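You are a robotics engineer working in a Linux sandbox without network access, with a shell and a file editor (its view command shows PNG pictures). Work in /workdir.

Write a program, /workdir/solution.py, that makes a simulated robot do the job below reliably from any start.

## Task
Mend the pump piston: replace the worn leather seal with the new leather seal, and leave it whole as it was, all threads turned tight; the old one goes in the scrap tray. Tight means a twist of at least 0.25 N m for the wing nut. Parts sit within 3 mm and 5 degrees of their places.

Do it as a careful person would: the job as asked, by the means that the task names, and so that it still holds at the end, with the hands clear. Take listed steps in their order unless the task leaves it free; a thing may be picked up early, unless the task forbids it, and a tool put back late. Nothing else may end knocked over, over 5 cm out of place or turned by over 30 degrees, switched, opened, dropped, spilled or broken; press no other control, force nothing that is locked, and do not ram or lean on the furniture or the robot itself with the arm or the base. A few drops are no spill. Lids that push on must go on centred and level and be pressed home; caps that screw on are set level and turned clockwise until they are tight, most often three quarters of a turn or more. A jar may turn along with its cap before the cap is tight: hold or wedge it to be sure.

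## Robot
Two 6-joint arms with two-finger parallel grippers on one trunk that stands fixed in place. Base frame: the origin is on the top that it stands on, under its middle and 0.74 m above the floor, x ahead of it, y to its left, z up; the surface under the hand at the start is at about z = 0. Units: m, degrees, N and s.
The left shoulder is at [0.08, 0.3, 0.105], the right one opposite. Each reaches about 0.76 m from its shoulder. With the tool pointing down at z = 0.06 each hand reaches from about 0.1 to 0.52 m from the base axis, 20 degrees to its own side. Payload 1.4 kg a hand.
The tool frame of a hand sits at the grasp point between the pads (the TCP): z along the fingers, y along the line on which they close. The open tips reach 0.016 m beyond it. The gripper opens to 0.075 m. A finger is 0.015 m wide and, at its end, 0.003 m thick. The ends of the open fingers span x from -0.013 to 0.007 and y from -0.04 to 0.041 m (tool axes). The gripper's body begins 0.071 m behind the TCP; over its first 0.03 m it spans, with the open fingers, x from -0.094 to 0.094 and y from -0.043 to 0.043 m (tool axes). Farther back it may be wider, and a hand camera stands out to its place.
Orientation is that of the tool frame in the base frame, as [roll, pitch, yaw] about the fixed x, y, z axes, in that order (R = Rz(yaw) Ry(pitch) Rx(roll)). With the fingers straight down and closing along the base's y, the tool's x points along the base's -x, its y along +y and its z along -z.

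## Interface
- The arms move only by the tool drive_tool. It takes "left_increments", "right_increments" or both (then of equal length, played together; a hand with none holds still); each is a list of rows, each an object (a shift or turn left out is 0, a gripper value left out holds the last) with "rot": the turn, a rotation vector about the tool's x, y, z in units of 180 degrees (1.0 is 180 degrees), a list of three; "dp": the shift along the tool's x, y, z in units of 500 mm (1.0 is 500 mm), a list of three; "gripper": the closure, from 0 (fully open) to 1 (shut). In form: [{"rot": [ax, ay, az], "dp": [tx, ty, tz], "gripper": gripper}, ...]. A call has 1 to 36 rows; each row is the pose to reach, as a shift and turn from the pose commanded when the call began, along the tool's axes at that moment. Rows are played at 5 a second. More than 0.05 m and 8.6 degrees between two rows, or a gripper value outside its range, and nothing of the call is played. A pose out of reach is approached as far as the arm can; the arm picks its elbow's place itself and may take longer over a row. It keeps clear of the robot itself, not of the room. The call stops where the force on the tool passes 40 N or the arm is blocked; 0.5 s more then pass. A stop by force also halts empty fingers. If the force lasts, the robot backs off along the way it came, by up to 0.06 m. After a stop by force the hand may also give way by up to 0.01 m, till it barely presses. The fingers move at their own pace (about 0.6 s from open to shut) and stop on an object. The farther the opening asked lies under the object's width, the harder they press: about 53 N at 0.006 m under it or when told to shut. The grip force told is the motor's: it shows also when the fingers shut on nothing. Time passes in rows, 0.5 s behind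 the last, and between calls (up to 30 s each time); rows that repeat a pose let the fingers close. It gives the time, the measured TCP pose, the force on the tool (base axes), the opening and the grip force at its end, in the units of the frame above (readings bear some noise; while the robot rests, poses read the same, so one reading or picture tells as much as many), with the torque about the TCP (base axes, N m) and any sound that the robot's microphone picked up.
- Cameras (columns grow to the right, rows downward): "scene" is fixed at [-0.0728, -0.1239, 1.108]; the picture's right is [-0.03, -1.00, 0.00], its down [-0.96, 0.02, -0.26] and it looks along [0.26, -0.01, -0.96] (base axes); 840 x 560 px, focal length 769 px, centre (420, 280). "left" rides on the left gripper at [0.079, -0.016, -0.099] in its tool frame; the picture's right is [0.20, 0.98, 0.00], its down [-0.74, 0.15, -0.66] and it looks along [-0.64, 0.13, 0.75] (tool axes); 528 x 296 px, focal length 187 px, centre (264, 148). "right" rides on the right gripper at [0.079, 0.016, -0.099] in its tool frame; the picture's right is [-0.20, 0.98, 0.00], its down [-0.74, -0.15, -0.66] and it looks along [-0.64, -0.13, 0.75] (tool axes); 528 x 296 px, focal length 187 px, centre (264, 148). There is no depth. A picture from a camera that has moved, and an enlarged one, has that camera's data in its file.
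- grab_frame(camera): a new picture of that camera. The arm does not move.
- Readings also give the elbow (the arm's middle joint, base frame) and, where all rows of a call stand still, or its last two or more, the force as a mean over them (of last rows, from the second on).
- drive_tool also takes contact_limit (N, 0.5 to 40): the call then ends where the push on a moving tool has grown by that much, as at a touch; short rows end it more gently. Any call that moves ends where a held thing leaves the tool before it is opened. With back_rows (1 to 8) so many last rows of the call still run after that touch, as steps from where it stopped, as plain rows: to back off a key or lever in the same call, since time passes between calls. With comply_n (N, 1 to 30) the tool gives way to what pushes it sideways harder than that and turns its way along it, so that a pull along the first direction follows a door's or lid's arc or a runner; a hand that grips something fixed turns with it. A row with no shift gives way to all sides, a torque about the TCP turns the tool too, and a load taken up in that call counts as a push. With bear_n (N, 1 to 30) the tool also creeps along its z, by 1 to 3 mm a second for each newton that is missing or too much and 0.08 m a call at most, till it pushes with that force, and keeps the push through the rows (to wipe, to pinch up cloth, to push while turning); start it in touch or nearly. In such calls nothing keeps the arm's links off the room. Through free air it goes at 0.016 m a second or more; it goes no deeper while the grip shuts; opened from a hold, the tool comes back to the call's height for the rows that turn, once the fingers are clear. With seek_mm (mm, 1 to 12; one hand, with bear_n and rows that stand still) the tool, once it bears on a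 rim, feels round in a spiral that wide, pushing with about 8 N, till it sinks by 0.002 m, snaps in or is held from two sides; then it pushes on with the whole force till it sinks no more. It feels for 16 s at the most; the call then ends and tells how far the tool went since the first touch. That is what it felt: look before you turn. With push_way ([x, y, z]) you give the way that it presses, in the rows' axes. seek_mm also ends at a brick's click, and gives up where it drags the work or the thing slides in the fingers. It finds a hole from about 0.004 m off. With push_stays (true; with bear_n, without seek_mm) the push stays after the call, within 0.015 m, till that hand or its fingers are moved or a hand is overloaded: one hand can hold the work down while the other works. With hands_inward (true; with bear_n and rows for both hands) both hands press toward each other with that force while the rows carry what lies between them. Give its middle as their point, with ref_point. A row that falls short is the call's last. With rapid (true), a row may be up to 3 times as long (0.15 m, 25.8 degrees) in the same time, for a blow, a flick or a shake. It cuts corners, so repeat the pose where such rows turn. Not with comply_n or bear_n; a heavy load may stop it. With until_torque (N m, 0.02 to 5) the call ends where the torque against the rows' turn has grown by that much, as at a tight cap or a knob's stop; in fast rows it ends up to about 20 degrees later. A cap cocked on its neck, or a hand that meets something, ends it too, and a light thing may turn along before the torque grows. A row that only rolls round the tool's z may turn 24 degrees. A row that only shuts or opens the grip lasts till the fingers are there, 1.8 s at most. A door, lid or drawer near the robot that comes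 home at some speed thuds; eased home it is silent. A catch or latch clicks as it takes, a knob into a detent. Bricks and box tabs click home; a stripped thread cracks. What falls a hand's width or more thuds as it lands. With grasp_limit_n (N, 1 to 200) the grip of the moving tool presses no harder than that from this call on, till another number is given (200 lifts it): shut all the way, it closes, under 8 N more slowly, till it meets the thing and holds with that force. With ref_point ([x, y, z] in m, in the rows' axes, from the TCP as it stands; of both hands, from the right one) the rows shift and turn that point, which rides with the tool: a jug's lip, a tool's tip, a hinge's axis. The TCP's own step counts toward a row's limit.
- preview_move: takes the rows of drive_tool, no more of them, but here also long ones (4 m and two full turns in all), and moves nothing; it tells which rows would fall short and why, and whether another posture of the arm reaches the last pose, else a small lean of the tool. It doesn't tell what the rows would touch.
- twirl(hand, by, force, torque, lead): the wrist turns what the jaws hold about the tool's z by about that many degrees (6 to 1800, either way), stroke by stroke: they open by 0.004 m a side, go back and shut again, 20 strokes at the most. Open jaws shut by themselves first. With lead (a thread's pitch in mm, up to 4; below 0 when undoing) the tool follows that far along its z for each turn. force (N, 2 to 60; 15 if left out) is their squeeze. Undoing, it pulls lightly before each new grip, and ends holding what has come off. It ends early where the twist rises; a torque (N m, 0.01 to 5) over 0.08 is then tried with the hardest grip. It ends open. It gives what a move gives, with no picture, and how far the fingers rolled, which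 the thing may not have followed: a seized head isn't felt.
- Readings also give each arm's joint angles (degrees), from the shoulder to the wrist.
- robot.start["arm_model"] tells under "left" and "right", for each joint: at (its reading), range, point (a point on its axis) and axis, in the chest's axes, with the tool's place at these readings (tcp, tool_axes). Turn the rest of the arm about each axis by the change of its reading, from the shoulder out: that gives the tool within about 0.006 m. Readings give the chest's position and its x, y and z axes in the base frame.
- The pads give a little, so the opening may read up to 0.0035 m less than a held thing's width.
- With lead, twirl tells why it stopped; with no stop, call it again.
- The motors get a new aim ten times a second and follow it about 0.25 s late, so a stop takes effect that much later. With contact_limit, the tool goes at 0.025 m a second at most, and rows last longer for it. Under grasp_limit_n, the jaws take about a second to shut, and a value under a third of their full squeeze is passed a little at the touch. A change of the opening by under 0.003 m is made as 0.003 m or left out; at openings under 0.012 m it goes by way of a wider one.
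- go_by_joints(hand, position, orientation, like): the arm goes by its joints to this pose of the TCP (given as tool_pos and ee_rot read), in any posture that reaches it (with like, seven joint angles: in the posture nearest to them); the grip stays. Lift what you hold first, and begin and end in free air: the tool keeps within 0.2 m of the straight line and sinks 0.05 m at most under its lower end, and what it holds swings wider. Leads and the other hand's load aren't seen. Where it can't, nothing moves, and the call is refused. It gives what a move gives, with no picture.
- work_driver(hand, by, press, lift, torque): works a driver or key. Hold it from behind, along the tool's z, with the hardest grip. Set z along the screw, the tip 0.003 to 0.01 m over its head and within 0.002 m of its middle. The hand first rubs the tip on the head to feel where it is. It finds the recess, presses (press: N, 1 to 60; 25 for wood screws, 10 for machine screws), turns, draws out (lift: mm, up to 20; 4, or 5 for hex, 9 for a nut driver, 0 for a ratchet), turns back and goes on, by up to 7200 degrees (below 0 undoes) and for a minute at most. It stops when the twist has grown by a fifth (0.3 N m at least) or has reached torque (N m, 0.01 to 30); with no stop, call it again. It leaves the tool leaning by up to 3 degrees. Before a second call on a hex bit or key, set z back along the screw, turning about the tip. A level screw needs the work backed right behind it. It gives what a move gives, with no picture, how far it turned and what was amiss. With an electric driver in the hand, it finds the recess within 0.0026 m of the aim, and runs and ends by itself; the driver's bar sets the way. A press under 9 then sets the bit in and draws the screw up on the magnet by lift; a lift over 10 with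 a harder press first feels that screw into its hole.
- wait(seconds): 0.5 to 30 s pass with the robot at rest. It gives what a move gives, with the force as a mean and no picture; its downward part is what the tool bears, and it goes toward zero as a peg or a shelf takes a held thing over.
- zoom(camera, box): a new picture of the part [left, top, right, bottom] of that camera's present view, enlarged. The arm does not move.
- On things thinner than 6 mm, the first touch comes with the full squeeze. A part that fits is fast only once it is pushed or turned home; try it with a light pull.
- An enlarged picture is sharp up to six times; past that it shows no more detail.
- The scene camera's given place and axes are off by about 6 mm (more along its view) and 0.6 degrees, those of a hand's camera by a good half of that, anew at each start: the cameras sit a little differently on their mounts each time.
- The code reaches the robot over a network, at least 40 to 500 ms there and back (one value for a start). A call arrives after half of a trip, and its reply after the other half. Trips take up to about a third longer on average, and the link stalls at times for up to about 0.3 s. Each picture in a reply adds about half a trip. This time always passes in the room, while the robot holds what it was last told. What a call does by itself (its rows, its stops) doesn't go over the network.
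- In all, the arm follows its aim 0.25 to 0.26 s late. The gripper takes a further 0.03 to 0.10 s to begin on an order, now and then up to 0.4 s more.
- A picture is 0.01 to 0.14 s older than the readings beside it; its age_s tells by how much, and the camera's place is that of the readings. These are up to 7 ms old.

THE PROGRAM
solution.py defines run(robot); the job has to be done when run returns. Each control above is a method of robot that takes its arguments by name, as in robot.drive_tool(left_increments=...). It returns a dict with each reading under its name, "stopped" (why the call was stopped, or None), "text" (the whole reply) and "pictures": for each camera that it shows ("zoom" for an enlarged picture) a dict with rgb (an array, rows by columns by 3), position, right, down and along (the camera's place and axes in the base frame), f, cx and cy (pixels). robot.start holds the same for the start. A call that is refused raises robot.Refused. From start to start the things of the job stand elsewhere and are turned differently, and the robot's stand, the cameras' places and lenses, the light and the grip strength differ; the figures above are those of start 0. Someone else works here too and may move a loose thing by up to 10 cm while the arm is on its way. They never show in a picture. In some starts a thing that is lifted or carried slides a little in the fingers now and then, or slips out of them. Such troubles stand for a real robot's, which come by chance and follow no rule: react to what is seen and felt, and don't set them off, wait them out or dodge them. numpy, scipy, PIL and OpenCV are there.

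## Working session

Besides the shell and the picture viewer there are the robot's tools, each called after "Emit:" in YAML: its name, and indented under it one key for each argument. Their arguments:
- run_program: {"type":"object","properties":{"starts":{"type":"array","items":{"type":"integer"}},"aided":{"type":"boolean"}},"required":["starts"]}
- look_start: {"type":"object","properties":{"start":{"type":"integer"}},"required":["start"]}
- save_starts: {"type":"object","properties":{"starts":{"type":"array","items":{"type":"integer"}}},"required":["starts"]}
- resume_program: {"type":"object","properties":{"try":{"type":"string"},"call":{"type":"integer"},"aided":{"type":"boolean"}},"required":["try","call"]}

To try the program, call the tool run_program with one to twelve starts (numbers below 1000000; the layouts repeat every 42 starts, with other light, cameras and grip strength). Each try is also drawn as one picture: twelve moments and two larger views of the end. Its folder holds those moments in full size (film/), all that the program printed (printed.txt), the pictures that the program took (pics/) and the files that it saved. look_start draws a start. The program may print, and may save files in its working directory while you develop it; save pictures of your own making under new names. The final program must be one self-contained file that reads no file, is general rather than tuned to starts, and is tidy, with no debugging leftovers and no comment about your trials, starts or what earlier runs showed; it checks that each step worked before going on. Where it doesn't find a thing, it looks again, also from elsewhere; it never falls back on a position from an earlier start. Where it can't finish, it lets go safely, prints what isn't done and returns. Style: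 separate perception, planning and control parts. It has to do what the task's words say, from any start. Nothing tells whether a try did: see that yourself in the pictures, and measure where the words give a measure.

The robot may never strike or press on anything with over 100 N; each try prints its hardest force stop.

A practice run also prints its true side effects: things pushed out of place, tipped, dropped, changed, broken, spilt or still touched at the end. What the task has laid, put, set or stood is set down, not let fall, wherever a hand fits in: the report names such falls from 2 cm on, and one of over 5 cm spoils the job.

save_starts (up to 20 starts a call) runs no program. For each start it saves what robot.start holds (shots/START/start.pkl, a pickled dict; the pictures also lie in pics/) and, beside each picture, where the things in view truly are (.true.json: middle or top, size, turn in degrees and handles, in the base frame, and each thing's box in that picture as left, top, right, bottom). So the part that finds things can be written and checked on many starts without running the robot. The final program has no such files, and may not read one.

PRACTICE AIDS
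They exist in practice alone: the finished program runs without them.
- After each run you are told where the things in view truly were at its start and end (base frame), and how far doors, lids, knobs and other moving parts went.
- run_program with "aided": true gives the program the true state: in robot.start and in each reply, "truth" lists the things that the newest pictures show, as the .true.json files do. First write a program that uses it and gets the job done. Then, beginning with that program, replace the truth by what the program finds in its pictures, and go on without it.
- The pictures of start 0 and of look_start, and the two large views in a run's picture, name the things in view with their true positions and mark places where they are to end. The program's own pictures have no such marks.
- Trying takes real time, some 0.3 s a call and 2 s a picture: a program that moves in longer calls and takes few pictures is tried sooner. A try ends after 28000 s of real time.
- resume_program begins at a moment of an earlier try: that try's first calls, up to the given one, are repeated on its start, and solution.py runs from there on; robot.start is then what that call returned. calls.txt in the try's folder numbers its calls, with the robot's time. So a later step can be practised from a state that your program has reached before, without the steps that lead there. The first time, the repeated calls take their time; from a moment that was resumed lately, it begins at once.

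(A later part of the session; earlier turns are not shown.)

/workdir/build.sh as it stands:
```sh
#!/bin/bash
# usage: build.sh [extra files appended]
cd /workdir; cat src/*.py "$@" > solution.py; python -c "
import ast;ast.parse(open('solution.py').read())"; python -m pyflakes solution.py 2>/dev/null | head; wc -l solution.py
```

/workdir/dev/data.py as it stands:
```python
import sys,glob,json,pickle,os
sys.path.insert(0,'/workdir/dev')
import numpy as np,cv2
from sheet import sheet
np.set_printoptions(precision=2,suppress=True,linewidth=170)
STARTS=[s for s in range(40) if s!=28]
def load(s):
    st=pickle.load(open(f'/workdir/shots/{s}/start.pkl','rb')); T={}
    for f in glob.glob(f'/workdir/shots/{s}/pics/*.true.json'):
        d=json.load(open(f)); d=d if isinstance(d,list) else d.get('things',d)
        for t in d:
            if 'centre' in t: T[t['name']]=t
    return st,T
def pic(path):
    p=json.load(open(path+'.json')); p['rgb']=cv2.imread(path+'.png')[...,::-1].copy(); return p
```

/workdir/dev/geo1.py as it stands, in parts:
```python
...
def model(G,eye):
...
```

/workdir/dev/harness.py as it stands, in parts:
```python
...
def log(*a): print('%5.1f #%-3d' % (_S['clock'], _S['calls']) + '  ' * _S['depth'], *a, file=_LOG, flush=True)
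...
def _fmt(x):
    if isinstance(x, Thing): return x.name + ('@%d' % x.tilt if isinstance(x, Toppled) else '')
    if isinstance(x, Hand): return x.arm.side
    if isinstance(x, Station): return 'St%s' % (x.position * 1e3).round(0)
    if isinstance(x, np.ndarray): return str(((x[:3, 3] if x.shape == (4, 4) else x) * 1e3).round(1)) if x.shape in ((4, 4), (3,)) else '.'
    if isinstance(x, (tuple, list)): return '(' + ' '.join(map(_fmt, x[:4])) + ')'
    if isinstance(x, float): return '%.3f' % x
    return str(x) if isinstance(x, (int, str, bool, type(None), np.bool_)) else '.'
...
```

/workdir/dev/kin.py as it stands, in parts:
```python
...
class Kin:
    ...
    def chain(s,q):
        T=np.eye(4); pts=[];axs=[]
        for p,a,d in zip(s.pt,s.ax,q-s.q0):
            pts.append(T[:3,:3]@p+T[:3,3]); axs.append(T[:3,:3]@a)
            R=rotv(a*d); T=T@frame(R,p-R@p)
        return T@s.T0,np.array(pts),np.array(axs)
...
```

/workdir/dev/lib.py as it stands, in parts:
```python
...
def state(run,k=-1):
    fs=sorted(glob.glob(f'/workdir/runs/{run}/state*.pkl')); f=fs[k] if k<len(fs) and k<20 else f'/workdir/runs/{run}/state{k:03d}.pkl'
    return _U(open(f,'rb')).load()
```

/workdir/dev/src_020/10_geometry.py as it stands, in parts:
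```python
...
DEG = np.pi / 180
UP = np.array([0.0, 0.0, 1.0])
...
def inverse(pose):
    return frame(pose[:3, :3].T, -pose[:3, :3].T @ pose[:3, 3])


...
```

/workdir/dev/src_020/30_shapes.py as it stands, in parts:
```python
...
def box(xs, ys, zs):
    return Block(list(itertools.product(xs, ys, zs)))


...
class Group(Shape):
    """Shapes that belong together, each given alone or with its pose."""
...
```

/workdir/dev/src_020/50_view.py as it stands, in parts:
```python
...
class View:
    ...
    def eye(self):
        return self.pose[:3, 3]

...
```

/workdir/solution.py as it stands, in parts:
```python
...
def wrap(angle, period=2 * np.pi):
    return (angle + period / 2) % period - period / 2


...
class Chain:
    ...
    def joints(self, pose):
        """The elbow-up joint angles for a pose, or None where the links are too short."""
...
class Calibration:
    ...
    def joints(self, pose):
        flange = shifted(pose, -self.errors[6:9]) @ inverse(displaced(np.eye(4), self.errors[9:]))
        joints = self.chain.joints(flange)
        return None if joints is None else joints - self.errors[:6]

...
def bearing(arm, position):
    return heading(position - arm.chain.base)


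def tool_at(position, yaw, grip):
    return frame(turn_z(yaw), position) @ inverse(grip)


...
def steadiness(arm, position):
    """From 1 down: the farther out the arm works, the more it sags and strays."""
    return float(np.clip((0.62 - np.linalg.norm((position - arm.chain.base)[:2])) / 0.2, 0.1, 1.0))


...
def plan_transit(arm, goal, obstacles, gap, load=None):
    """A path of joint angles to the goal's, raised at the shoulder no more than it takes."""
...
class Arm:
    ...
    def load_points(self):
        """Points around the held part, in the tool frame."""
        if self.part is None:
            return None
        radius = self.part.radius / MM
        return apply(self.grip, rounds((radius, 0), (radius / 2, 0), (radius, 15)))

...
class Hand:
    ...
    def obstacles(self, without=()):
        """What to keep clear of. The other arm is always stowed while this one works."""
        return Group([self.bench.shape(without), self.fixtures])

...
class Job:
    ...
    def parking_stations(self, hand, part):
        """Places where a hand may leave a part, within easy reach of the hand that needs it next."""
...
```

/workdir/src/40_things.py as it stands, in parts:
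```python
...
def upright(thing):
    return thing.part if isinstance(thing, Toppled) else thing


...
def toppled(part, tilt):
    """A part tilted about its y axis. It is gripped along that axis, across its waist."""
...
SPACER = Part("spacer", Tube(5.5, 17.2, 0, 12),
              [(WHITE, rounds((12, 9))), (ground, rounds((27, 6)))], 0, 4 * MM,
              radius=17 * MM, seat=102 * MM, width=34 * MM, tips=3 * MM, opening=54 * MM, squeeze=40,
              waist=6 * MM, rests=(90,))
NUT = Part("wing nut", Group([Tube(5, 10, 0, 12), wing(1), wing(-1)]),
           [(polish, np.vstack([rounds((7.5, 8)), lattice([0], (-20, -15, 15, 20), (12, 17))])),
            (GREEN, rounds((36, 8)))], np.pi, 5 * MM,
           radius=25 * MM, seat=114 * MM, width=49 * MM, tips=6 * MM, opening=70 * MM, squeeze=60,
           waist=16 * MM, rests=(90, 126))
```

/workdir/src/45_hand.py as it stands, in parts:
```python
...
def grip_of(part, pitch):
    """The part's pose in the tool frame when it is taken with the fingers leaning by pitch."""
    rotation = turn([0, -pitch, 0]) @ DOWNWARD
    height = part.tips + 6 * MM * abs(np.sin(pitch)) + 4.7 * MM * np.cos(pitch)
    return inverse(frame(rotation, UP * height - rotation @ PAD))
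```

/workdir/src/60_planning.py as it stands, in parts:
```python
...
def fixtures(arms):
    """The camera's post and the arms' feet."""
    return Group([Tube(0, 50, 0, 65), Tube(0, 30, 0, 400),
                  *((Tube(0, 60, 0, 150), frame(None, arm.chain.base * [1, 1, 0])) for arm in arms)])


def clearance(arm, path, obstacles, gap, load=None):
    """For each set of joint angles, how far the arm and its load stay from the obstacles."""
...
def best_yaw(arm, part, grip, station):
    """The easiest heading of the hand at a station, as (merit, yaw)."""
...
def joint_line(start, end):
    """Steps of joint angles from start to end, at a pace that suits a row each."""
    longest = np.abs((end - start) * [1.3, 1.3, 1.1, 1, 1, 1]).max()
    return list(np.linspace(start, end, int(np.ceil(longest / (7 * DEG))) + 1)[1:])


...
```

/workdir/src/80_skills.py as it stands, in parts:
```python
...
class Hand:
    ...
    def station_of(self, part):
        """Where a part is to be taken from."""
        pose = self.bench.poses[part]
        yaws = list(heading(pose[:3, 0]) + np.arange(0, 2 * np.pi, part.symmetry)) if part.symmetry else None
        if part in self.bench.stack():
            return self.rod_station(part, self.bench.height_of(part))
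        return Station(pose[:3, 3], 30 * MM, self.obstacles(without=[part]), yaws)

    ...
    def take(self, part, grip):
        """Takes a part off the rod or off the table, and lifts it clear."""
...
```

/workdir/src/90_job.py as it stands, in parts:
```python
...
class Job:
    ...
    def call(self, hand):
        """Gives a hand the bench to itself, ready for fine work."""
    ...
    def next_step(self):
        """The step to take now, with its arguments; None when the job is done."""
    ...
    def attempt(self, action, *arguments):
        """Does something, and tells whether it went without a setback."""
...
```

Emit:
resume_program:
  try: "020_start32"
  call: 137

```text
start 32: the program crashed; ended at 287 s after 30 calls; force stops 0; side effects: none; picture: runs/021_start32/film.png
truly, at the start (base frame, m): piston body middle [0.31, 0.07, 0.059], turned -90.0 degrees; new leather seal middle [0.331, 0.231, 0.009], turned 112.0 degrees; follower middle [0.31, 0.07, 0.089], turned -90.0 degrees; spacer middle [0.31, 0.07, 0.108], turned -90.0 degrees; wing nut middle [0.31, 0.07, 0.126], turned -90.0 degrees; worn leather seal middle [0.31, 0.07, 0.081], turned -90.0 degrees; scrap tray top [0.34, -0.2, 0.004], turned -90.0 degrees; scrap tray middle [0.34, -0.2, 0.015], turned -90.0 degrees; leaflet middle [0.561, 0.192, 0.133], turned -71.0 degrees; pump barrel middle [0.64, -0.43, 0.108], turned -90.0 degrees; bench oiler middle [0.67, 0.61, 0.086], turned -60.0 degrees
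truly, at the end (base frame, m): piston body middle [0.31, 0.07, 0.059], turned -90.0 degrees; new leather seal middle [0.331, 0.231, 0.009], turned 112.0 degrees; follower middle [0.333, 0.325, 0.013], turned 37.0 degrees; spacer middle [0.192, -0.032, 0.006], turned -117.0 degrees; wing nut middle [0.191, 0.05, 0.012], turned -169.0 degrees; worn leather seal middle [0.31, 0.07, 0.081], turned -90.0 degrees; scrap tray top [0.34, -0.2, 0.004], turned -90.0 degrees; leaflet middle [0.561, 0.192, 0.133], turned -71.0 degrees; scrap tray middle [0.34, -0.2, 0.015], turned -90.0 degrees
Traceback (most recent call last):
  File "solution.py", line 2261, in run
    _G.get('experiment', lambda job, robot: job.work())(job, spy)
    ~~~~~~~~~~~~~~~~~~~~~~~~~~~~~~~~~~~~~~~~~~~~~~~~~~~^^^^^^^^^^
  File "solution.py", line 2287, in experiment
    log('TOPPLE nut'); _topple(job, NUT, -70, -28); _settle(job)
                       ~~~~~~~^^^^^^^^^^^^^^^^^^^^
  File "solution.py", line 2270, in _topple
    hand.take(form, grip_of(form, pitch * DEG))
    ~~~~~~~~~^^^^^^^^^^^^^^^^^^^^^^^^^^^^^^^^^^
  File "solution.py", line 2206, in g
    try: r = f(self, *a, **k)
             ~^^^^^^^^^^^^^^^
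  File "solution.py", line 1585, in take
    position, yaw = station.position, self.heading_at(part, grip, station)
                                      ~~~~~~~~~~~~~~~^^^^^^^^^^^^^^^^^^^^^
  File "solution.py", line 1558, in heading_at
    raise Setback(f"the {self.arm.side} hand has no room for the {part.name}")
<run_path>.Setback: the left hand has no room for the wing nut
```

```bash
cd /workdir && cut -c1-220 runs/021_start32/log.txt; ls runs/021_start32
```

```text
238.6 #137 TOPPLE follower
238.6 #137 stow
238.6 #137 take follower [-9.2  0.  27.3]
243.0 #139   glide l n6 err [ 0.4  0.6 -0. ] q [ 0.  -0.1 -0.  -0.2  0.2  0.1] at [339. 363.  75.] F[-2. -1.  1.] Tz 0.00 gap 36.4/0
243.0 #139   see_on_table follower
243.0 #140     match follower pic 140 sup 0.85 seen 1.00 at [321.8 328.5   1.6] d [-2.4 -1.2  1.3  0.2  0.5 -0. ]
243.0 #140   -> follower
243.0 #140   close_on follower [321.8 328.5   1.6] 1.159 [-9.2  0.  27.3]
245.3 #141     glide l n5 err [ 1.   0.6 -0.8] q [-0.2  0.3 -0.2 -0.  -0.1  0.3] at [325. 335.  35.] F[2. 1. 0.] Tz 0.04 gap 36.4/0
246.3 #142     trim True err [-0.5  0.1 -1.3]
247.7 #143     glide l n2 err [0.  0.5 0.7] q [-0.1 -0.1 -0.   0.1  0.  -0.1] at [325. 336.  30.] F[-3. -1.  1.] Tz 0.03 gap 36.4/0
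249.8 #144     shut F[-0. -0.  0.] Tz 0.00 gap 23.2/34
249.8 #144   lift 0.032
251.6 #145     glide l n4 err [ 2.3  0.6 -4.6] q [ 0.   0.3  0.3 -1.3 -0.1  0.1] at [327. 336.  66.] F[ 2.  1. -2.] Tz 0.04 gap 23.2/34
251.6 #145 park left
251.6 #146     match follower@80 pic 146 sup 0.84 seen 0.84 at [314.7 306.9  35.8] d [-0.1 -0.3 -0.4  0.1  0.4 -0.1]
251.6 #146   see_held True grip [11.   0.2 42.7] tilt 79.7 at [314.7 306.9  35.8]
251.6 #146   set_down St[184. 131.   0.]
257.8 #147     glide l n23 err [-3.7  0.5 -0.7] q [-0.  -0.3 -0.2  0.7 -1.5  0.5] at [157. 135.  76.] F[1. 1. 1.] Tz 0.00 gap 23.2/34
257.8 #148       match follower@80 pic 148 sup 0.89 seen 0.84 at [179.8 131.4  38.6] d [ 0.2  0.1 -0.   0.3 -0.1 -0.1]
257.8 #148     see_held True grip [10.9  0.4 42.8] tilt 1.4 at [179.8 131.4  38.6]
257.8 #148     lower [184.4 130.8   0. ] -0.151
260.3 #149       glide l n6 err [ 1.4 -0.4  3.1] q [ 0.2 -0.1 -0.4  0.3  0.7 -0.8] at [162. 134.  38.] F[ 2. -1.  1.] Tz -0.05 gap 23.2/34
260.3 #149     -> True
260.3 #149     let_go
261.3 #150       set_gap F[ 0. -1. -1.] Tz 0.00 gap 36.1/0
263.3 #151       glide l n5 err [ 1.3 -0.4 -0.6] q [ 0.1  0.4  0.2 -0.3  0.7 -0.1] at [123. 140.  74.] F[ 2.  1. -2.] Tz -0.05 gap 36.1/0
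263.3 #151     see_on_table follower@-80
263.3 #152       match follower pic 152 sup 0.13 seen 1.00 at [166.6 139.4   0.5] d [-19.7   8.9  -0.4  -0.2   0.2   0. ]
263.3 #152       match follower@122 pic 152 sup 0.90 seen 1.00 at [172.9 134.    0.8] d [-13.4   3.5  -0.1   0.2   0.2   3.7]
263.3 #152       match follower@180 pic 152 sup 0.16 seen 1.00 at [253.2 151.1   1.1] d [66.9 20.6  0.3  0.   0.1  0. ]
263.3 #152     -> follower@122
263.3 #152 stand_up follower@122
263.3 #152   stow
263.3 #152   take follower@122 [15.5  0.  28.3]
266.1 #153     glide l n6 err [ 0.1 -1.6  3.4] q [-0.1 -0.7 -0.3  0.  -0.   0.1] at [135. 150.  78.] F[-2.  1.  2.] Tz 0.06 gap 75.0/0
266.1 #153     see_on_table follower@122
266.1 #154       match follower pic 154 sup 0.18 seen 1.00 at [210.5 119.4  -0.2] d [ 37.6 -14.5  -1.    0.1   0.2  -0. ]
266.1 #154       match follower@122 pic 154 sup 0.90 seen 1.00 at [174.5 134.9   0.2] d [ 1.7  1.  -0.5  0.1  0.4  0.2]
266.1 #154       match follower@180 pic 154 sup 0.38 seen 1.00 at [170.6 137.2   2.8] d [-2.3  3.3  2.   0.3 -0.5  0. ]
266.1 #154     -> follower@122
266.1 #154     close_on follower@122 [174.5 134.9   0.2] 2.701 [15.5  0.  28.3]
268.6 #155       glide l n5 err [-0.3  1.2 -0.9] q [-0.3  0.4 -0.2  0.3 -0.4 -0.6] at [168. 139.  37.] F[-1. -2.  0.] Tz 0.03 gap 75.0/0
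270.7 #157       trim True err [-0.7  0.8  0.7]
272.1 #158       glide l n2 err [-0.4  0.4 -1.2] q [-0.   0.4 -0.   0.  -0.2 -0.1] at [168. 138.  31.] F[ 1. -3. -1.] Tz -0.01 gap 75.0/0
273.7 #159       shut F[ 0. -0.  0.] Tz -0.01 gap 47.9/38
273.7 #159     lift 0.030
275.5 #160       glide l n4 err [-1.7  5.1 -4.6] q [ 0.1 -0.4  0.9  0.5  0.  -0. ] at [167. 143.  66.] F[-0.  3. -3.] Tz -0.02 gap 47.9/39
275.5 #160   park left
275.5 #161       match follower@52 pic 161 sup 0.88 seen 0.94 at [190.2 132.6  51.2] d [-0.1 -0.3  0.7 -0.1  0.3  0.5]
275.5 #161     see_held True grip [-11.3   0.2  27.7] tilt 69.1 at [190.2 132.6  51.2]
275.5 #161     set_down St[324. 331.   0.]
281.7 #162       glide l n22 err [-3.2  0.7 -6.7] q [ 0.   0.4  0.7 -0.3  1.1  0.2] at [318. 334.  63.] F[-0.  0. -3.] Tz 0.00 gap 47.9/38
281.7 #163         match follower@52 pic 163 sup 0.92 seen 0.94 at [320.5 331.5  33.2] d [ 0.  -0.1  0.1 -0.1  0.  -0. ]
281.7 #163       see_held True grip [-11.2   0.3  27.7] tilt 1.4 at [320.5 331.5  33.2]
281.7 #163       lower [324.4 330.8   0. ] -0.670
284.2 #164         glide l n6 err [ 1.  -0.1  2.3] q [-0.1 -0.2 -0.1  0.1 -0.5 -0.1] at [322. 334.  29.] F[1. 1. 1.] Tz 0.05 gap 47.9/38
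284.2 #164       -> True
284.2 #164       let_go
285.2 #165         set_gap F[ 0.  1. -0.] Tz -0.01 gap 61.9/0
287.3 #166         glide l n5 err [ 1.3 -1.1  3. ] q [ 0.1 -0.2 -0.2  0.  -0.7 -0.5] at [300. 351.  79.] F[-0.  0.  1.] Tz -0.05 gap 61.9/0
287.3 #166       see_on_table follower@52
287.3 #167         match follower pic 167 sup 0.84 seen 1.00 at [327.6 329.3   0.7] d [ 2.  -1.1  0.9  0.5  0.3 -0. ]
287.3 #167       -> follower
287.3 #167 STATE ['piston', 'worn seal', 'new seal', 'scrap tray', 'leaflet', 'wing nut', 'spacer', 'follower']
287.3 #167 TOPPLE nut
287.3 #167 stow
287.3 #167 take wing nut [-5.1  0.  22.4]
287.3 #167 SETBACK in take the left hand has no room for the wing nut
287.3 #167 end; real 88 cpu 3
287.3 #167 left errors [ 0.41  0.06 -0.08  1.06  0.95  1.38  0.23  0.23 -0.42 -0.09 -0.06 -0.47 -0.46 -0.13 -0.22] lead [0.47 1.27 1.43 1.84 1.75 1.37 0.49 0.8  1.   1.42 1.84 0.96] break [1.71 2.47 1.8  1.37 1.65 2.04]
287.3 #167 right errors [0. 0. 0. 0. 0. 0. 0. 0. 0. 0. 0. 0. 0. 0. 0.] lead [0.52 0.87 1.2  1.11 1.15 1.   0.4  0.85 0.8  1.15 1.15 1.  ] break [1.7 1.7 1.7 1.7 1.7 1.7]
calls.txt
film
film.png
fit140.jpg
fit146.jpg
fit148.jpg
fit152.jpg
fit154.jpg
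fit161.jpg
fit163.jpg
fit167.jpg
fits.pkl
log.txt
pics
printed.txt
raw140.png
raw146.png
raw148.png
raw152.png
raw154.png
raw161.png
raw163.png
raw167.png
solution.py
state152.pkl
state167.pkl
```

View /workdir/runs/021_start32/film.png

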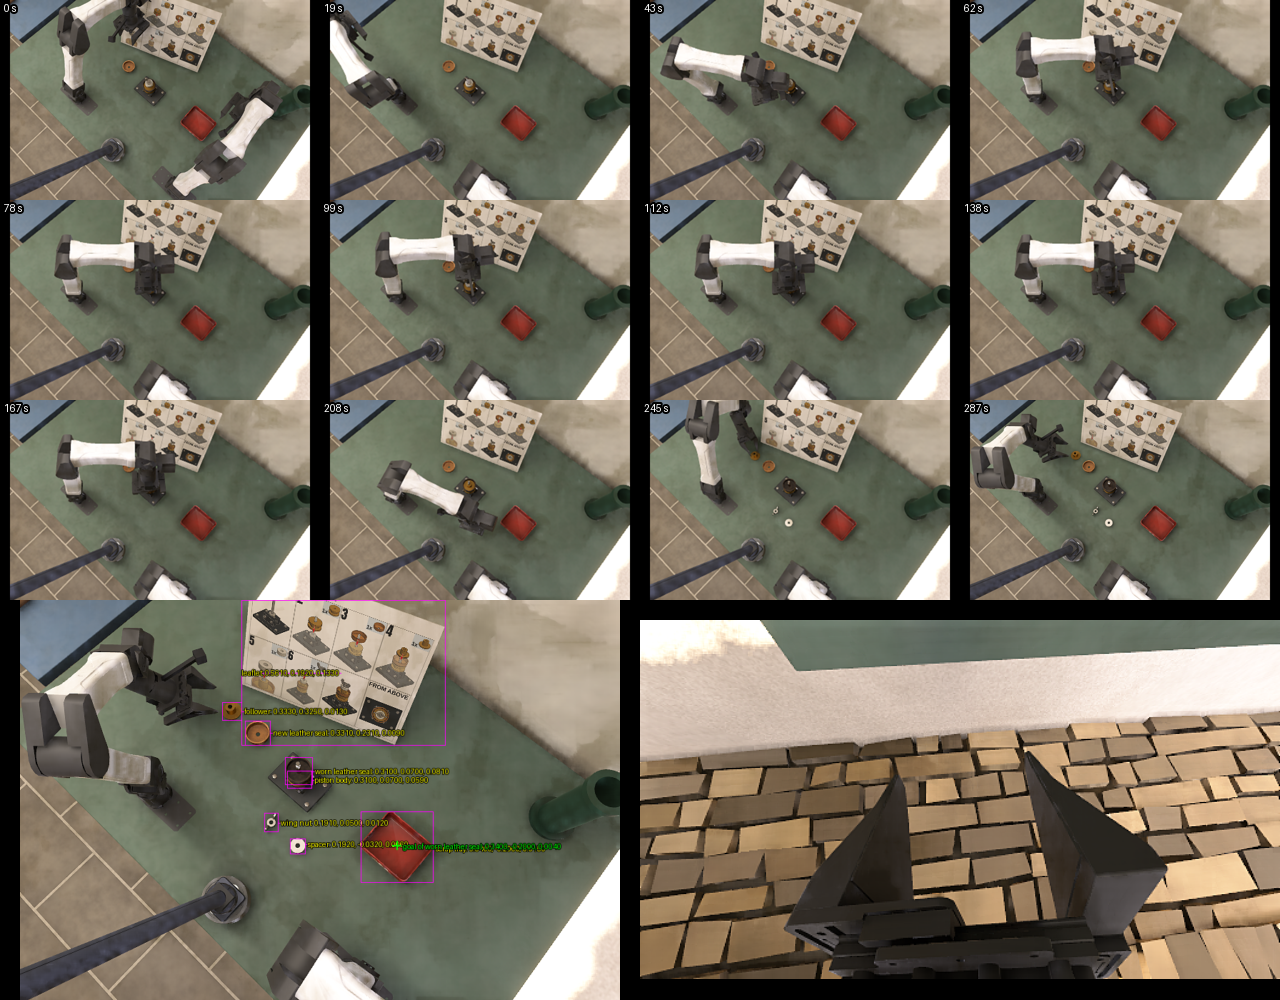

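```bash
cd /workdir && cat > dev/x3.py <<'EOF'
def _topple(job, part, by, pitches):
    form = next(t for t in job.bench.poses if upright(t) is part)
    tilt = getattr(form, 'tilt', 0); lie = getattr(form, 'lie', np.eye(4))
    hand = job.call(job.fitter); arm = hand.arm
    for pitch in pitches:
        if best_yaw(arm, form, grip_of(form, pitch * DEG), hand.station_of(form))[0] > 0.1: break
    log('pitch', pitch)
    hand.take(form, grip_of(form, pitch * DEG))
    arm.part = toppled(part, tilt + by); arm.grip = arm.grip @ lie @ inverse(arm.part.lie)
    keep = arm.part.width; it = arm.part
    arm.part.width = form.width
    job.attempt(job.park, hand)
    it.width = keep
def _settle(job):
    job.moves.clear()
    for _ in range(6):
        step = job.next_step()
        if not (job.bench.lost or any(isinstance(t, Toppled) for t in job.bench.poses) or any(h.arm.part for h in job.hands)): break
        if not job.attempt(step[0], *step[1]):
            for h in job.hands:
                if not h.stowed: job.attempt(h.retreat)
    log('STATE', [_fmt(t) for t in job.bench.poses])
def experiment(job, robot):
    for h in job.hands: h.arm.readings = robot.start; h.arm.command = None
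    log('TOPPLE spacer'); _topple(job, SPACER, -70, (-30, -25, -20, -15, -10, -5)); _settle(job)
    log('TOPPLE nut'); _topple(job, NUT, -60, (-30, -25, -20, -15, -10, -5, 0)); _settle(job)
EOF
./build.sh dev/harness.py dev/x3.py; echo 021_start32/state167.pkl > dev/resume.txt; tail -3 runs/021_start32/calls.txt
```

```text
2291 solution.py
165 285.2 s drive_tool
166 287.3 s drive_tool
167 287.4 s zoom
```

Emit:
resume_program:
  try: "021_start32"
  call: 167

```text
start 32: the program ran to its end; ended at 431 s after 82 calls; force stops 0; side effects: pp nut is still touched; picture: runs/022_start32/film.png
truly, at the start (base frame, m): piston body middle [0.31, 0.07, 0.059], turned -90.0 degrees; new leather seal middle [0.331, 0.231, 0.009], turned 112.0 degrees; follower middle [0.31, 0.07, 0.089], turned -90.0 degrees; spacer middle [0.31, 0.07, 0.108], turned -90.0 degrees; wing nut middle [0.31, 0.07, 0.126], turned -90.0 degrees; worn leather seal middle [0.31, 0.07, 0.081], turned -90.0 degrees; scrap tray top [0.34, -0.2, 0.004], turned -90.0 degrees; scrap tray middle [0.34, -0.2, 0.015], turned -90.0 degrees; leaflet middle [0.561, 0.192, 0.133], turned -71.0 degrees; pump barrel middle [0.64, -0.43, 0.108], turned -90.0 degrees; bench oiler middle [0.67, 0.61, 0.086], turned -60.0 degrees
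truly, at the end (base frame, m): piston body middle [0.31, 0.07, 0.059], turned -90.0 degrees; new leather seal middle [0.331, 0.231, 0.009], turned 112.0 degrees; follower middle [0.333, 0.325, 0.013], turned 37.0 degrees; spacer middle [0.192, -0.053, 0.006], turned 161.0 degrees; wing nut middle [0.169, 0.079, 0.051], turned -14.0 degrees; worn leather seal middle [0.31, 0.07, 0.081], turned -90.0 degrees; scrap tray top [0.34, -0.2, 0.004], turned -90.0 degrees; scrap tray middle [0.34, -0.2, 0.015], turned -90.0 degrees; leaflet middle [0.561, 0.192, 0.133], turned -71.0 degrees
Setback: the right arm finds no free way
Setback: the right arm finds no free way
Setback: the right arm finds no free way
Setback: the right arm finds no free way
Setback: the right arm finds no free way
```

```bash
cd /workdir && grep -v "glide\|trim\|set_gap\| shut " runs/022_start32/log.txt | cut -c1-190 | head -130
```

```text
287.4 #167 TOPPLE spacer
287.4 #167 stow
287.4 #167 pitch -30
287.4 #167 take spacer [-4.   0.  19.7]
295.1 #169   see_on_table spacer
295.1 #170     match spacer pic 170 sup 0.94 seen 1.00 at [183.3 -29.2   0. ] d [-0.5  2.8 -0.2  0.3  0.3 -0. ]
295.1 #170   -> spacer
295.1 #170   close_on spacer [183.3 -29.2   0. ] 0.095 [-4.   0.  19.7]
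305.8 #177   lift 0.030
307.6 #178 park left
307.6 #179     match spacer@70 pic 179 sup 0.98 seen 0.94 at [166.3 -32.5  37.5] d [-1.1  0.4  0.9  1.   1.4 -0.1]
307.6 #179   see_held True grip [11.4  0.6 31.4] tilt 71.5 at [166.3 -32.5  37.5]
307.6 #179   set_down St[184. -29.   0.]
313.2 #181       match spacer@70 pic 181 sup 0.96 seen 0.94 at [186.4 -29.3  38.3] d [-0.   0.2 -0.   0.6  0.3  0.4]
313.2 #181     see_held True grip [11.5  0.6 31.3] tilt 0.7 at [186.4 -29.3  38.3]
313.2 #181     lower [184.4 -29.2   0. ] -1.209
315.7 #182     -> True
315.7 #182     let_go
318.7 #184     see_on_table spacer@-70
318.7 #185       match spacer pic 185 sup 0.98 seen 1.00 at [185.3 -53.5   1.4] d [  1.  -22.4   0.2  -0.4   0.2  -0. ]
318.7 #185     -> spacer
318.7 #185 STATE ['piston', 'worn seal', 'new seal', 'scrap tray', 'leaflet', 'wing nut', 'follower', 'spacer']
318.7 #185 TOPPLE nut
318.7 #185 stow
318.7 #185 pitch -25
318.7 #185 take wing nut [-4.4  0.  22.6]
322.4 #186   see_on_table wing nut
322.4 #187     match nut pic 187 sup 0.69 seen 1.00 at [181.9  53.2   2.1] d [-2.4  1.3  1.   0.4 -0.1 -0.2]
322.4 #187     match nut@90 pic 187 sup 0.25 seen 1.00 at [196.1  51.1   1.2] d [11.7 -0.8  0.1  0.  -0.1 -1.8]
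322.4 #187     match nut@126 pic 187 sup 0.20 seen 1.00 at [181.1  44.6  -1.8] d [-3.3 -7.3 -2.9 -0.1  0.1  0. ]
322.4 #187   -> wing nut
322.4 #187   close_on wing nut [181.9  53.2   2.1] -1.391 [-4.4  0.  22.6]
331.7 #193   lift 0.032
333.3 #194 park left
333.3 #195     match nut@60 pic 195 sup 0.75 seen 1.00 at [181.   67.1  42.4] d [ 0.1  0.1 -0.   0.3 -0.1 -0.1]
333.3 #195   see_held True grip [12.1  0.1 24.7] tilt 60.3 at [181.   67.1  42.4]
333.3 #195   set_down St[184.  51.   0.]
337.1 #197       match nut@60 pic 197 sup 0.79 seen 1.00 at [182.4  50.9  41.5] d [-0.1 -0.   0.  -0.6 -0.1 -0.3]
337.1 #197     see_held True grip [12.1  0.1 24.7] tilt 0.4 at [182.4  50.9  41.5]
337.1 #197     lower [184.4  50.8   0. ] -1.108
339.8 #198     -> True
339.8 #198     let_go
342.8 #200     see_on_table wing nut@-60
342.8 #201       match nut pic 201 sup 0.20 seen 1.00 at [169.3  49.2  -2. ] d [-16.    2.3  -3.2   0.2  -0.    1.6]
342.8 #201       match nut@90 pic 201 sup 0.28 seen 1.00 at [179.9  56.1  -1. ] d [-5.3  9.2 -2.3 -0.2 -0.1 -0.5]
342.8 #201       match nut@126 pic 201 sup 0.69 seen 1.00 at [179.2  57.7   1.2] d [-6.1 10.8 -0.1  0.   0.4  1. ]
342.8 #201     -> wing nut@126
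342.8 #201 stand_up wing nut@126
342.8 #201   stow
342.8 #201   take wing nut@126 [ 7.1  0.  18.2]
345.2 #202     see_on_table wing nut@126
345.2 #203       match nut pic 203 sup 0.25 seen 1.00 at [170.1  47.   -2.3] d [ -9.1 -10.7  -3.4  -0.1   0.1   1.3]
345.2 #203       match nut@90 pic 203 sup 0.28 seen 1.00 at [176.8  61.2  -0. ] d [-2.3  3.5 -1.2 -0.1 -0.3 -0.4]
345.2 #203       match nut@126 pic 203 sup 0.69 seen 1.00 at [178.4  57.7   1.7] d [-0.7 -0.   0.5  0.   0.1 -0. ]
345.2 #203     -> wing nut@126
345.2 #203     close_on wing nut@126 [178.4  57.7   1.7] 2.046 [ 7.1  0.  18.2]
353.4 #208     lift 0.032
355.3 #209   park left
355.3 #210       match nut@56 pic 210 sup 0.74 seen 1.00 at [185.4  43.9  41.7] d [-0.4  0.5 -0.  -1.1  0.2 -0.7]
355.3 #210     see_held True grip [-6.1 -0.  27.5] tilt 71.0 at [185.4  43.9  41.7]
355.3 #210     set_down St[164.  91.   0.]
363.1 #212         match nut@56 pic 212 sup 0.69 seen 1.00 at [162.6  91.7  37.8] d [-0.1 -0.4 -0.  -1.5  0.4 -0.2]
363.1 #212       see_held True grip [-5.8 -0.1 27.7] tilt 1.2 at [162.6  91.7  37.8]
363.1 #212       lower [164.4  90.8   0. ] -1.893
365.5 #213       -> True
365.5 #213       let_go
368.6 #215       see_on_table wing nut@56
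368.6 #216         match nut pic 216 sup 0.25 seen 1.00 at [176.4  76.6   0.4] d [ 13.  -14.2   0.2  -0.2  -0.    4.9]
368.6 #216         match nut@90 pic 216 sup 0.25 seen 1.00 at [155.8  79.3  -0.5] d [ -7.6 -11.5  -0.7   0.    0.1  -1.3]
368.6 #216         match nut@126 pic 216 sup 0.68 seen 1.00 at [161.1  78.4   0.4] d [ -2.4 -12.4   0.2  -0.1   0.3   4.1]
368.6 #216       -> wing nut@126
368.6 #216 stand_up wing nut@126
368.6 #216   stow
374.4 #217   calibrate
381.6 #220     match fingers pic 220 sup 0.91 seen 1.00 at [261.7  12.  200.4] d [-0.6  0.5 -1.1  0.  -0.  -0. ]
381.6 #220     match stack pic 220 sup 0.71 seen 1.00 at [318.2  69.    2.4] d [13.8 -1.8  2.4  0.1 -0.3 -2. ]
384.9 #222     match stack pic 222 sup 0.66 seen 0.94 at [303.   71.7   1. ] d [-1.4  1.   1.  -0.  -0.3  0.5]
388.0 #224     match stack pic 224 sup 0.62 seen 0.97 at [307.4  71.4   1.5] d [ 3.1  0.7  1.5  0.2 -0.6 -0.2]
394.8 #226     match stack pic 226 sup 0.71 seen 0.98 at [302.9  73.7  -1.1] d [-1.5  3.  -1.1 -0.  -0.2  0. ]
397.6 #228     match stack pic 228 sup 0.75 seen 1.00 at [303.8  72.1  -0.2] d [-0.6  1.4 -0.2  0.  -0.1  0.2]
400.4 #230     match stack pic 230 sup 0.74 seen 0.94 at [303.7  71.7  -0.5] d [-0.7  1.  -0.5  0.2  0.   0. ]
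400.4 #230   take wing nut@126 [ 7.1  0.  18.2]
404.9 #231     see_on_table wing nut@126
404.9 #232       match nut pic 232 sup 0.26 seen 1.00 at [166.1 100.2   5.4] d [ 5.  21.8  5.  -0.2 -0.3  0.2]
404.9 #232       match nut@90 pic 232 sup 0.25 seen 1.00 at [159.4  77.5  -3.6] d [-1.7 -0.8 -4.1 -0.1  0.1 -1.1]
404.9 #232       match nut@126 pic 232 sup 0.62 seen 1.00 at [160.5  81.7   2.5] d [-0.6  3.3  2.1  0.3  0.3 -1. ]
404.9 #232     -> wing nut@126
404.9 #232     close_on wing nut@126 [160.5  81.7   2.5] -1.838 [ 7.1  0.  18.2]
413.4 #237     lift 0.032
415.2 #238   park right
415.2 #239       match nut@56 pic 239 sup 0.57 seen 1.00 at [164.8  96.8  39.7] d [-0.1 -0.4  0.2  0.2  0.3 -0.4]
415.2 #239     see_held True grip [-5.3 -0.1 28. ] tilt 70.0 at [164.8  96.8  39.7]
415.2 #239     set_down St[ 184. -189.    0.]
415.2 #239     SETBACK in set_down the right arm finds no free way
415.2 #239 retreat
418.1 #240   lift 0.040
419.3 #241 park right
419.3 #242     match nut@56 pic 242 sup 0.57 seen 1.00 at [165.   96.8  45.8] d [-0.1  0.2 -0.1  0.1  0.3  0.6]
419.3 #242   see_held True grip [-5.4  0.1 28.1] tilt 69.6 at [165.   96.8  45.8]
419.3 #242   set_down St[ 184. -189.    0.]
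419.3 #242   SETBACK in set_down the right arm finds no free way
419.3 #242 retreat
422.2 #243 park right
422.2 #244     match nut@56 pic 244 sup 0.61 seen 1.00 at [165.   96.2  45.7] d [-0.2 -0.3  0.1  0.3  0.1  0.4]
422.2 #244   see_held True grip [-5.2  0.1 27.8] tilt 69.8 at [165.   96.2  45.7]
422.2 #244   set_down St[ 184. -189.    0.]
422.2 #244   SETBACK in set_down the right arm finds no free way
422.2 #244 retreat
424.9 #245 park right
424.9 #246     match nut@56 pic 246 sup 0.61 seen 1.00 at [165.2  96.2  45.6] d [ 0.2  0.  -0.1 -0.3 -0.3 -0.7]
424.9 #246   see_held True grip [-5.2 -0.  27.9] tilt 69.5 at [165.2  96.2  45.6]
424.9 #246   set_down St[ 184. -189.    0.]
424.9 #246   SETBACK in set_down the right arm finds no free way
424.9 #246 retreat
427.9 #247 park right
427.9 #248     match nut@56 pic 248 sup 0.56 seen 1.00 at [165.2  96.1  45.5] d [-0.  -0.   0.   0.1  0.  -0.1]
427.9 #248   see_held True grip [-5.2 -0.  27.8] tilt 69.6 at [165.2  96.1  45.5]
427.9 #248   set_down St[ 184. -189.    0.]
427.9 #248   SETBACK in set_down the right arm finds no free way
427.9 #248 retreat
430.8 #249 STATE ['piston', 'worn seal', 'new seal', 'scrap tray', 'leaflet', 'follower', 'spacer']
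430.8 #249 end; real 196 cpu 21
430.8 #249 left errors [ 0.41  0.06 -0.08  1.06  0.95  1.38  0.23  0.23 -0.42 -0.09 -0.06 -0.47 -0.46 -0.13 -0.22] lead [0.64 0.93 1.44 1.67 1.7  1.14 0.5  0.87 0.85 1.33 1.42 1.04] break [2
430.8 #249 right errors [-0.65  0.14  0.07  0.14 -0.61 -1.34 -0.93  0.24  0.   -0.29  0.25 -0.09 -0.03 -0.6  -0.25] lead [0.5  1.31 1.24 1.65 1.12 1.6  0.52 1.19 0.86 1.25 1.25 1.31] break [
```

```bash
cd /workdir && cat dev/lib.py | head -60; ls runs/022_start32/state*; cat > dev/t.py <<'EOF'
import sys; sys.path.insert(0,'dev')
from lib import *
import solution as S
job = state('022_start32', 241)
h = job.hands[1]; arm = h.arm
print(np.degrees(arm.chain.limits).round().tolist())
print('q', np.degrees(arm.joints).round())
part = arm.part
for i, st in enumerate(job.parking_stations(h, part)):
    m, yaw = S.best_yaw(arm, part, arm.grip, st)
    if i % 4 == 0 or m > 0.5:
        g = arm.model.joints(S.tool_at(st.position + S.UP * 0.04, yaw, arm.grip))
        print(i, st.position.round(3), round(m, 2), round(S.steadiness(arm, st.position), 2), round(np.degrees(S.wrap(yaw - S.bearing(arm, st.position)))), None if g is None else np.degrees(g).round(), g is not None and S.plan_transit(arm, g, h.obstacles(), arm.gap, arm.load_points()) is not None)
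EOF
python dev/t.py
```

```text
import glob
from data import *
for _f in sorted(glob.glob('/workdir/src/*.py')): exec(compile(open(_f).read(),_f,'exec'))
def draw(v,X,col=(0,255,255),im=None,k=1,r=10):
    im=cv2.resize(v.rgb,None,fx=k,fy=k,interpolation=cv2.INTER_CUBIC) if im is None else im
    for u in v.project(X)*k:
        if np.abs(u).max()<5e3: cv2.circle(im,tuple(int(x) for x in np.round((u-0.5)*16)),r,col,-1,cv2.LINE_AA,4)
    return im
def drawshape(v,shape,pose,cover=Shape(),col=(0,255,255),im=None,k=1,r=10): return draw(v,edges_in_sight(v,shape,pose,cover)[0],col,im,k,r)
def tpose(t): return frame(turn_z(np.radians(t['yaw']+90)),t['centre'][:2]+[t['foot_top_z'][0]])
def crop(v,im,P,h,k=1):
    c=(v.project(np.array(P,float))*k).astype(int); im=np.pad(im,((2*h,2*h),(2*h,2*h),(0,0))); c=np.clip(c,-h,np.array(im.shape[1::-1])-3*h)
    return im[c[1]+h:c[1]+3*h,c[0]+h:c[0]+3*h]
def fitview(run,f):
    rgb=cv2.imread(f'/workdir/runs/{run}/raw{f["tag"]:03d}.png')[...,::-1].copy()
    return View(dict(rgb=rgb,f=f['f'],cx=f['c'][0],cy=f['c'][1],right=f['cam'][:3,0],down=f['cam'][:3,1],along=f['cam'][:3,2],position=f['cam'][:3,3]))
def fits(run): return pickle.load(open(f'/workdir/runs/{run}/fits.pkl','rb'))
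def fcover(f): return Group([(fingers_shape(g),p) for s,p,g,*_ in f['tools']])
def refine(build,p0,cases,sig=1.0,symmetric=True,prior=1.0):
    """cases: (view,pose,cover); Gauss-Newton over shape parameters and poses"""
    p=np.array(p0,float); poses=[c[1] for c in cases]
    for scale in (3,2.5,2,2,1.5,1.5,1.2,1.2):
        H=np.eye(len(p))/prior**2; g=(np.array(p0)-p)/prior**2; sup=[]
        for i,(v,_,cover) in enumerate(cases):
            m=align(v,build(p),poses[i],np.r_[[3*MM]*3,2*DEG,2*DEG,(0.01 if symmetric else 3)*DEG],cover,(scale,scale)); poses[i]=T=m.pose; sup.append(m.support)
            eye=apply(inverse(T),v.eye)
            def pts(q): return [np.vstack(c) for c in zip(*build(q).edges(eye))]
            X,t=pts(p); ok=~build(p).hides(X,eye)&~cover.hides(apply(T,X),v.eye)&v.inside(v.project(apply(T,X)))
            W=apply(T,X[ok]); u=v.project(W); n=v.normals(W,t[ok]@T[:3,:3].T); off,c=v.nearest_edges(u,n,scale)
            w=np.minimum(c/10,1)*(c>2)/(1+(off/(0.5*scale))**2); J=[]
            for k in range(len(p)):
                X2=pts(p+1e-4*np.eye(len(p))[k])[0]
                if len(X2)!=len(X): X2=2*X-pts(p-1e-4*np.eye(len(p))[k])[0]
                J.append(((v.project(apply(T,X2[ok]))-u)*n).sum(1)/1e-4)
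            for k in range(6): J.append(((v.project(apply(displaced(T,np.eye(6)[k]*1e-6),X[ok]))-u)*n).sum(1)/1e-6)
            J=np.array(J).T; A=J.T*w@J; b=J.T*w@off; N=len(p); A[N:,N:]+=np.diag(1/np.r_[[2*MM]*3,[1*DEG]*3]**2)
            S=A[:N,N:]@np.linalg.inv(A[N:,N:]); H+=A[:N,:N]-S@A[N:,:N]; g+=b[:N]-S@b[N:]
        p=p+np.linalg.solve(H,g)
    print(p,'sd',np.sqrt(np.diag(np.linalg.inv(H))),'support',np.array(sup)); return p,poses
class _U(pickle.Unpickler):
    def persistent_load(s,i): return None if i in ('robot','refused') else toppled(globals()[i[0]],i[1]) if isinstance(i,tuple) else globals()[i]
def _set(s, d): s.__dict__.update(d); s.maps = {}; s.smooth = cv2.GaussianBlur(s.rgb.astype(np.float32), (0, 0), 0.7)
View.__setstate__=_set
def state(run,k=-1):
    fs=sorted(glob.glob(f'/workdir/runs/{run}/state*.pkl')); f=fs[k] if k<len(fs) and k<20 else f'/workdir/runs/{run}/state{k:03d}.pkl'
    return _U(open(f,'rb')).load()
runs/022_start32/state185.pkl
runs/022_start32/state201.pkl
runs/022_start32/state216.pkl
runs/022_start32/state241.pkl
runs/022_start32/state243.pkl
runs/022_start32/state245.pkl
runs/022_start32/state247.pkl
[[-148.0, 173.0], [-88.0, 118.0], [20.0, 175.0], [-88.0, 88.0], [2.0, 178.0], [-118.0, 118.0]]
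q [ 74.   3. 121.  17.  90.   1.]
0 [0.18 0.05 0.  ] 0.21 1.0 60 [ 49.  16. 110.  49.  61. 101.] False
4 [0.16 0.07 0.  ] -0.11 1.0 60 [ 54.  18. 107.  49.  61. 102.] False
8 [0.14 0.07 0.  ] -0.02 1.0 60 [ 56.  17. 109.  49.  61. 101.] False
12 [ 0.42 -0.05  0.  ] 0.22 0.89 75 [17. 41. 73. 68. 60. 89.] True
14 [ 0.44 -0.03  0.  ] 0.53 0.75 75 [19. 48. 61. 72. 60. 90.] True
16 [ 0.44 -0.05  0.  ] 0.37 0.8 75 [17. 45. 66. 70. 60. 89.] True
17 [ 0.18 -0.19  0.  ] 0.74 1.0 -75 [ 82. -11. 139.  65. 119. -60.] False
18 [ 0.2  -0.19  0.  ] 0.79 1.0 -60 [ 78. -19. 144.  60. 122. -77.] True
```

```bash
cd /workdir && cat > dev/t.py <<'EOF'
import sys; sys.path.insert(0,'dev')
from lib import *
job = state('022_start32', 241)
h = job.hands[1]; arm = h.arm
part = arm.part
st = list(job.parking_stations(h, part))
for i in (0, 17):
    m, yaw = best_yaw(arm, part, arm.grip, st[i])
    goal = arm.model.joints(tool_at(st[i].position + UP * 0.04, yaw, arm.grip)); start = arm.joints
    obs = Group([h.obstacles(), box((-2000, 2000), (-2000, 2000), (-500, 0))])
    print('ends', clearance(arm, [start, goal], obs, arm.gap, arm.load_points()) * 1e3)
    for first, last in ((0, 0), (10, 10), (26, 26), (38, 38)):
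        corners = [start, start - np.eye(6)[1] * first * DEG, goal - np.eye(6)[1] * last * DEG, goal]
        path = [row for a, b in zip(corners, corners[1:]) for row in joint_line(a, b)]
        print(first, (clearance(arm, path, obs, arm.gap, arm.load_points()) * 1e3).round().astype(int).tolist())
        print('  fixt', (clearance(arm, path, fixtures([x.arm for x in job.hands]), arm.gap, arm.load_points()) * 1e3).round().astype(int).tolist())
EOF
python dev/t.py
```

```text
ends [22.47 19.19]
0 [18, 14, 12, 8, 2, 0, 2, 9, 15, 17, 9, 2, 14, 20, 19]
  fixt [46, 35, 26, 33, 32, 30, 32, 39, 45, 44, 44, 43, 43, 42, 42]
10 [39, 36, 36, 25, 16, 7, 1, -3, -2, 2, 10, 16, 19, 28, 40, 46, 42, 27, 19]
  fixt [47, 46, 47, 47, 46, 37, 31, 27, 28, 32, 40, 46, 47, 47, 47, 47, 46, 45, 42]
26 [39, 36, 32, 27, 22, 22, 23, 18, 9, 1, -5, -10, -12, -10, -3, 5, 9, 14, 25, 40, 47, 47, 45, 27, 19]
  fixt [47, 46, 44, 41, 37, 38, 39, 39, 39, 31, 25, 20, 18, 20, 27, 35, 39, 44, 45, 45, 47, 47, 46, 45, 42]
38 [39, 36, 33, 29, 24, 20, 17, 15, 15, 14, 14, 15, 11, 5, 0, -5, -9, -11, -10, -3, 5, 8, 15, 23, 33, 45, 47, 47, 39, 27, 19]
  fixt [47, 46, 45, 42, 39, 35, 30, 24, 25, 26, 27, 28, 29, 30, 30, 25, 21, 19, 20, 27, 35, 37, 38, 41, 44, 46, 47, 47, 46, 44, 42]
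ends [22.47 24.33]
0 [10, 1, -4, -6, -2, 4, 14, 23, 24]
  fixt [41, 40, 37, 23, 16, 28, 45, 46, 45]
10 [39, 36, 30, 22, 16, 7, 3, 16, 35, 35, 38, 31, 24]
  fixt [47, 46, 46, 45, 45, 37, 33, 38, 41, 40, 39, 42, 45]
26 [39, 36, 32, 27, 22, 23, 18, 8, 2, 7, 24, 25, 23, 21, 28, 34, 38, 31, 24]
  fixt [47, 46, 44, 41, 37, 36, 34, 33, 31, 29, 27, 25, 23, 21, 28, 34, 38, 42, 45]
38 [39, 36, 33, 29, 24, 20, 17, 15, 10, 6, 5, 8, 13, 10, 8, 5, 3, 10, 18, 24, 30, 35, 38, 30, 24]
  fixt [47, 46, 45, 42, 39, 35, 30, 24, 22, 20, 18, 15, 13, 10, 8, 5, 3, 10, 18, 24, 30, 35, 39, 42, 45]
```

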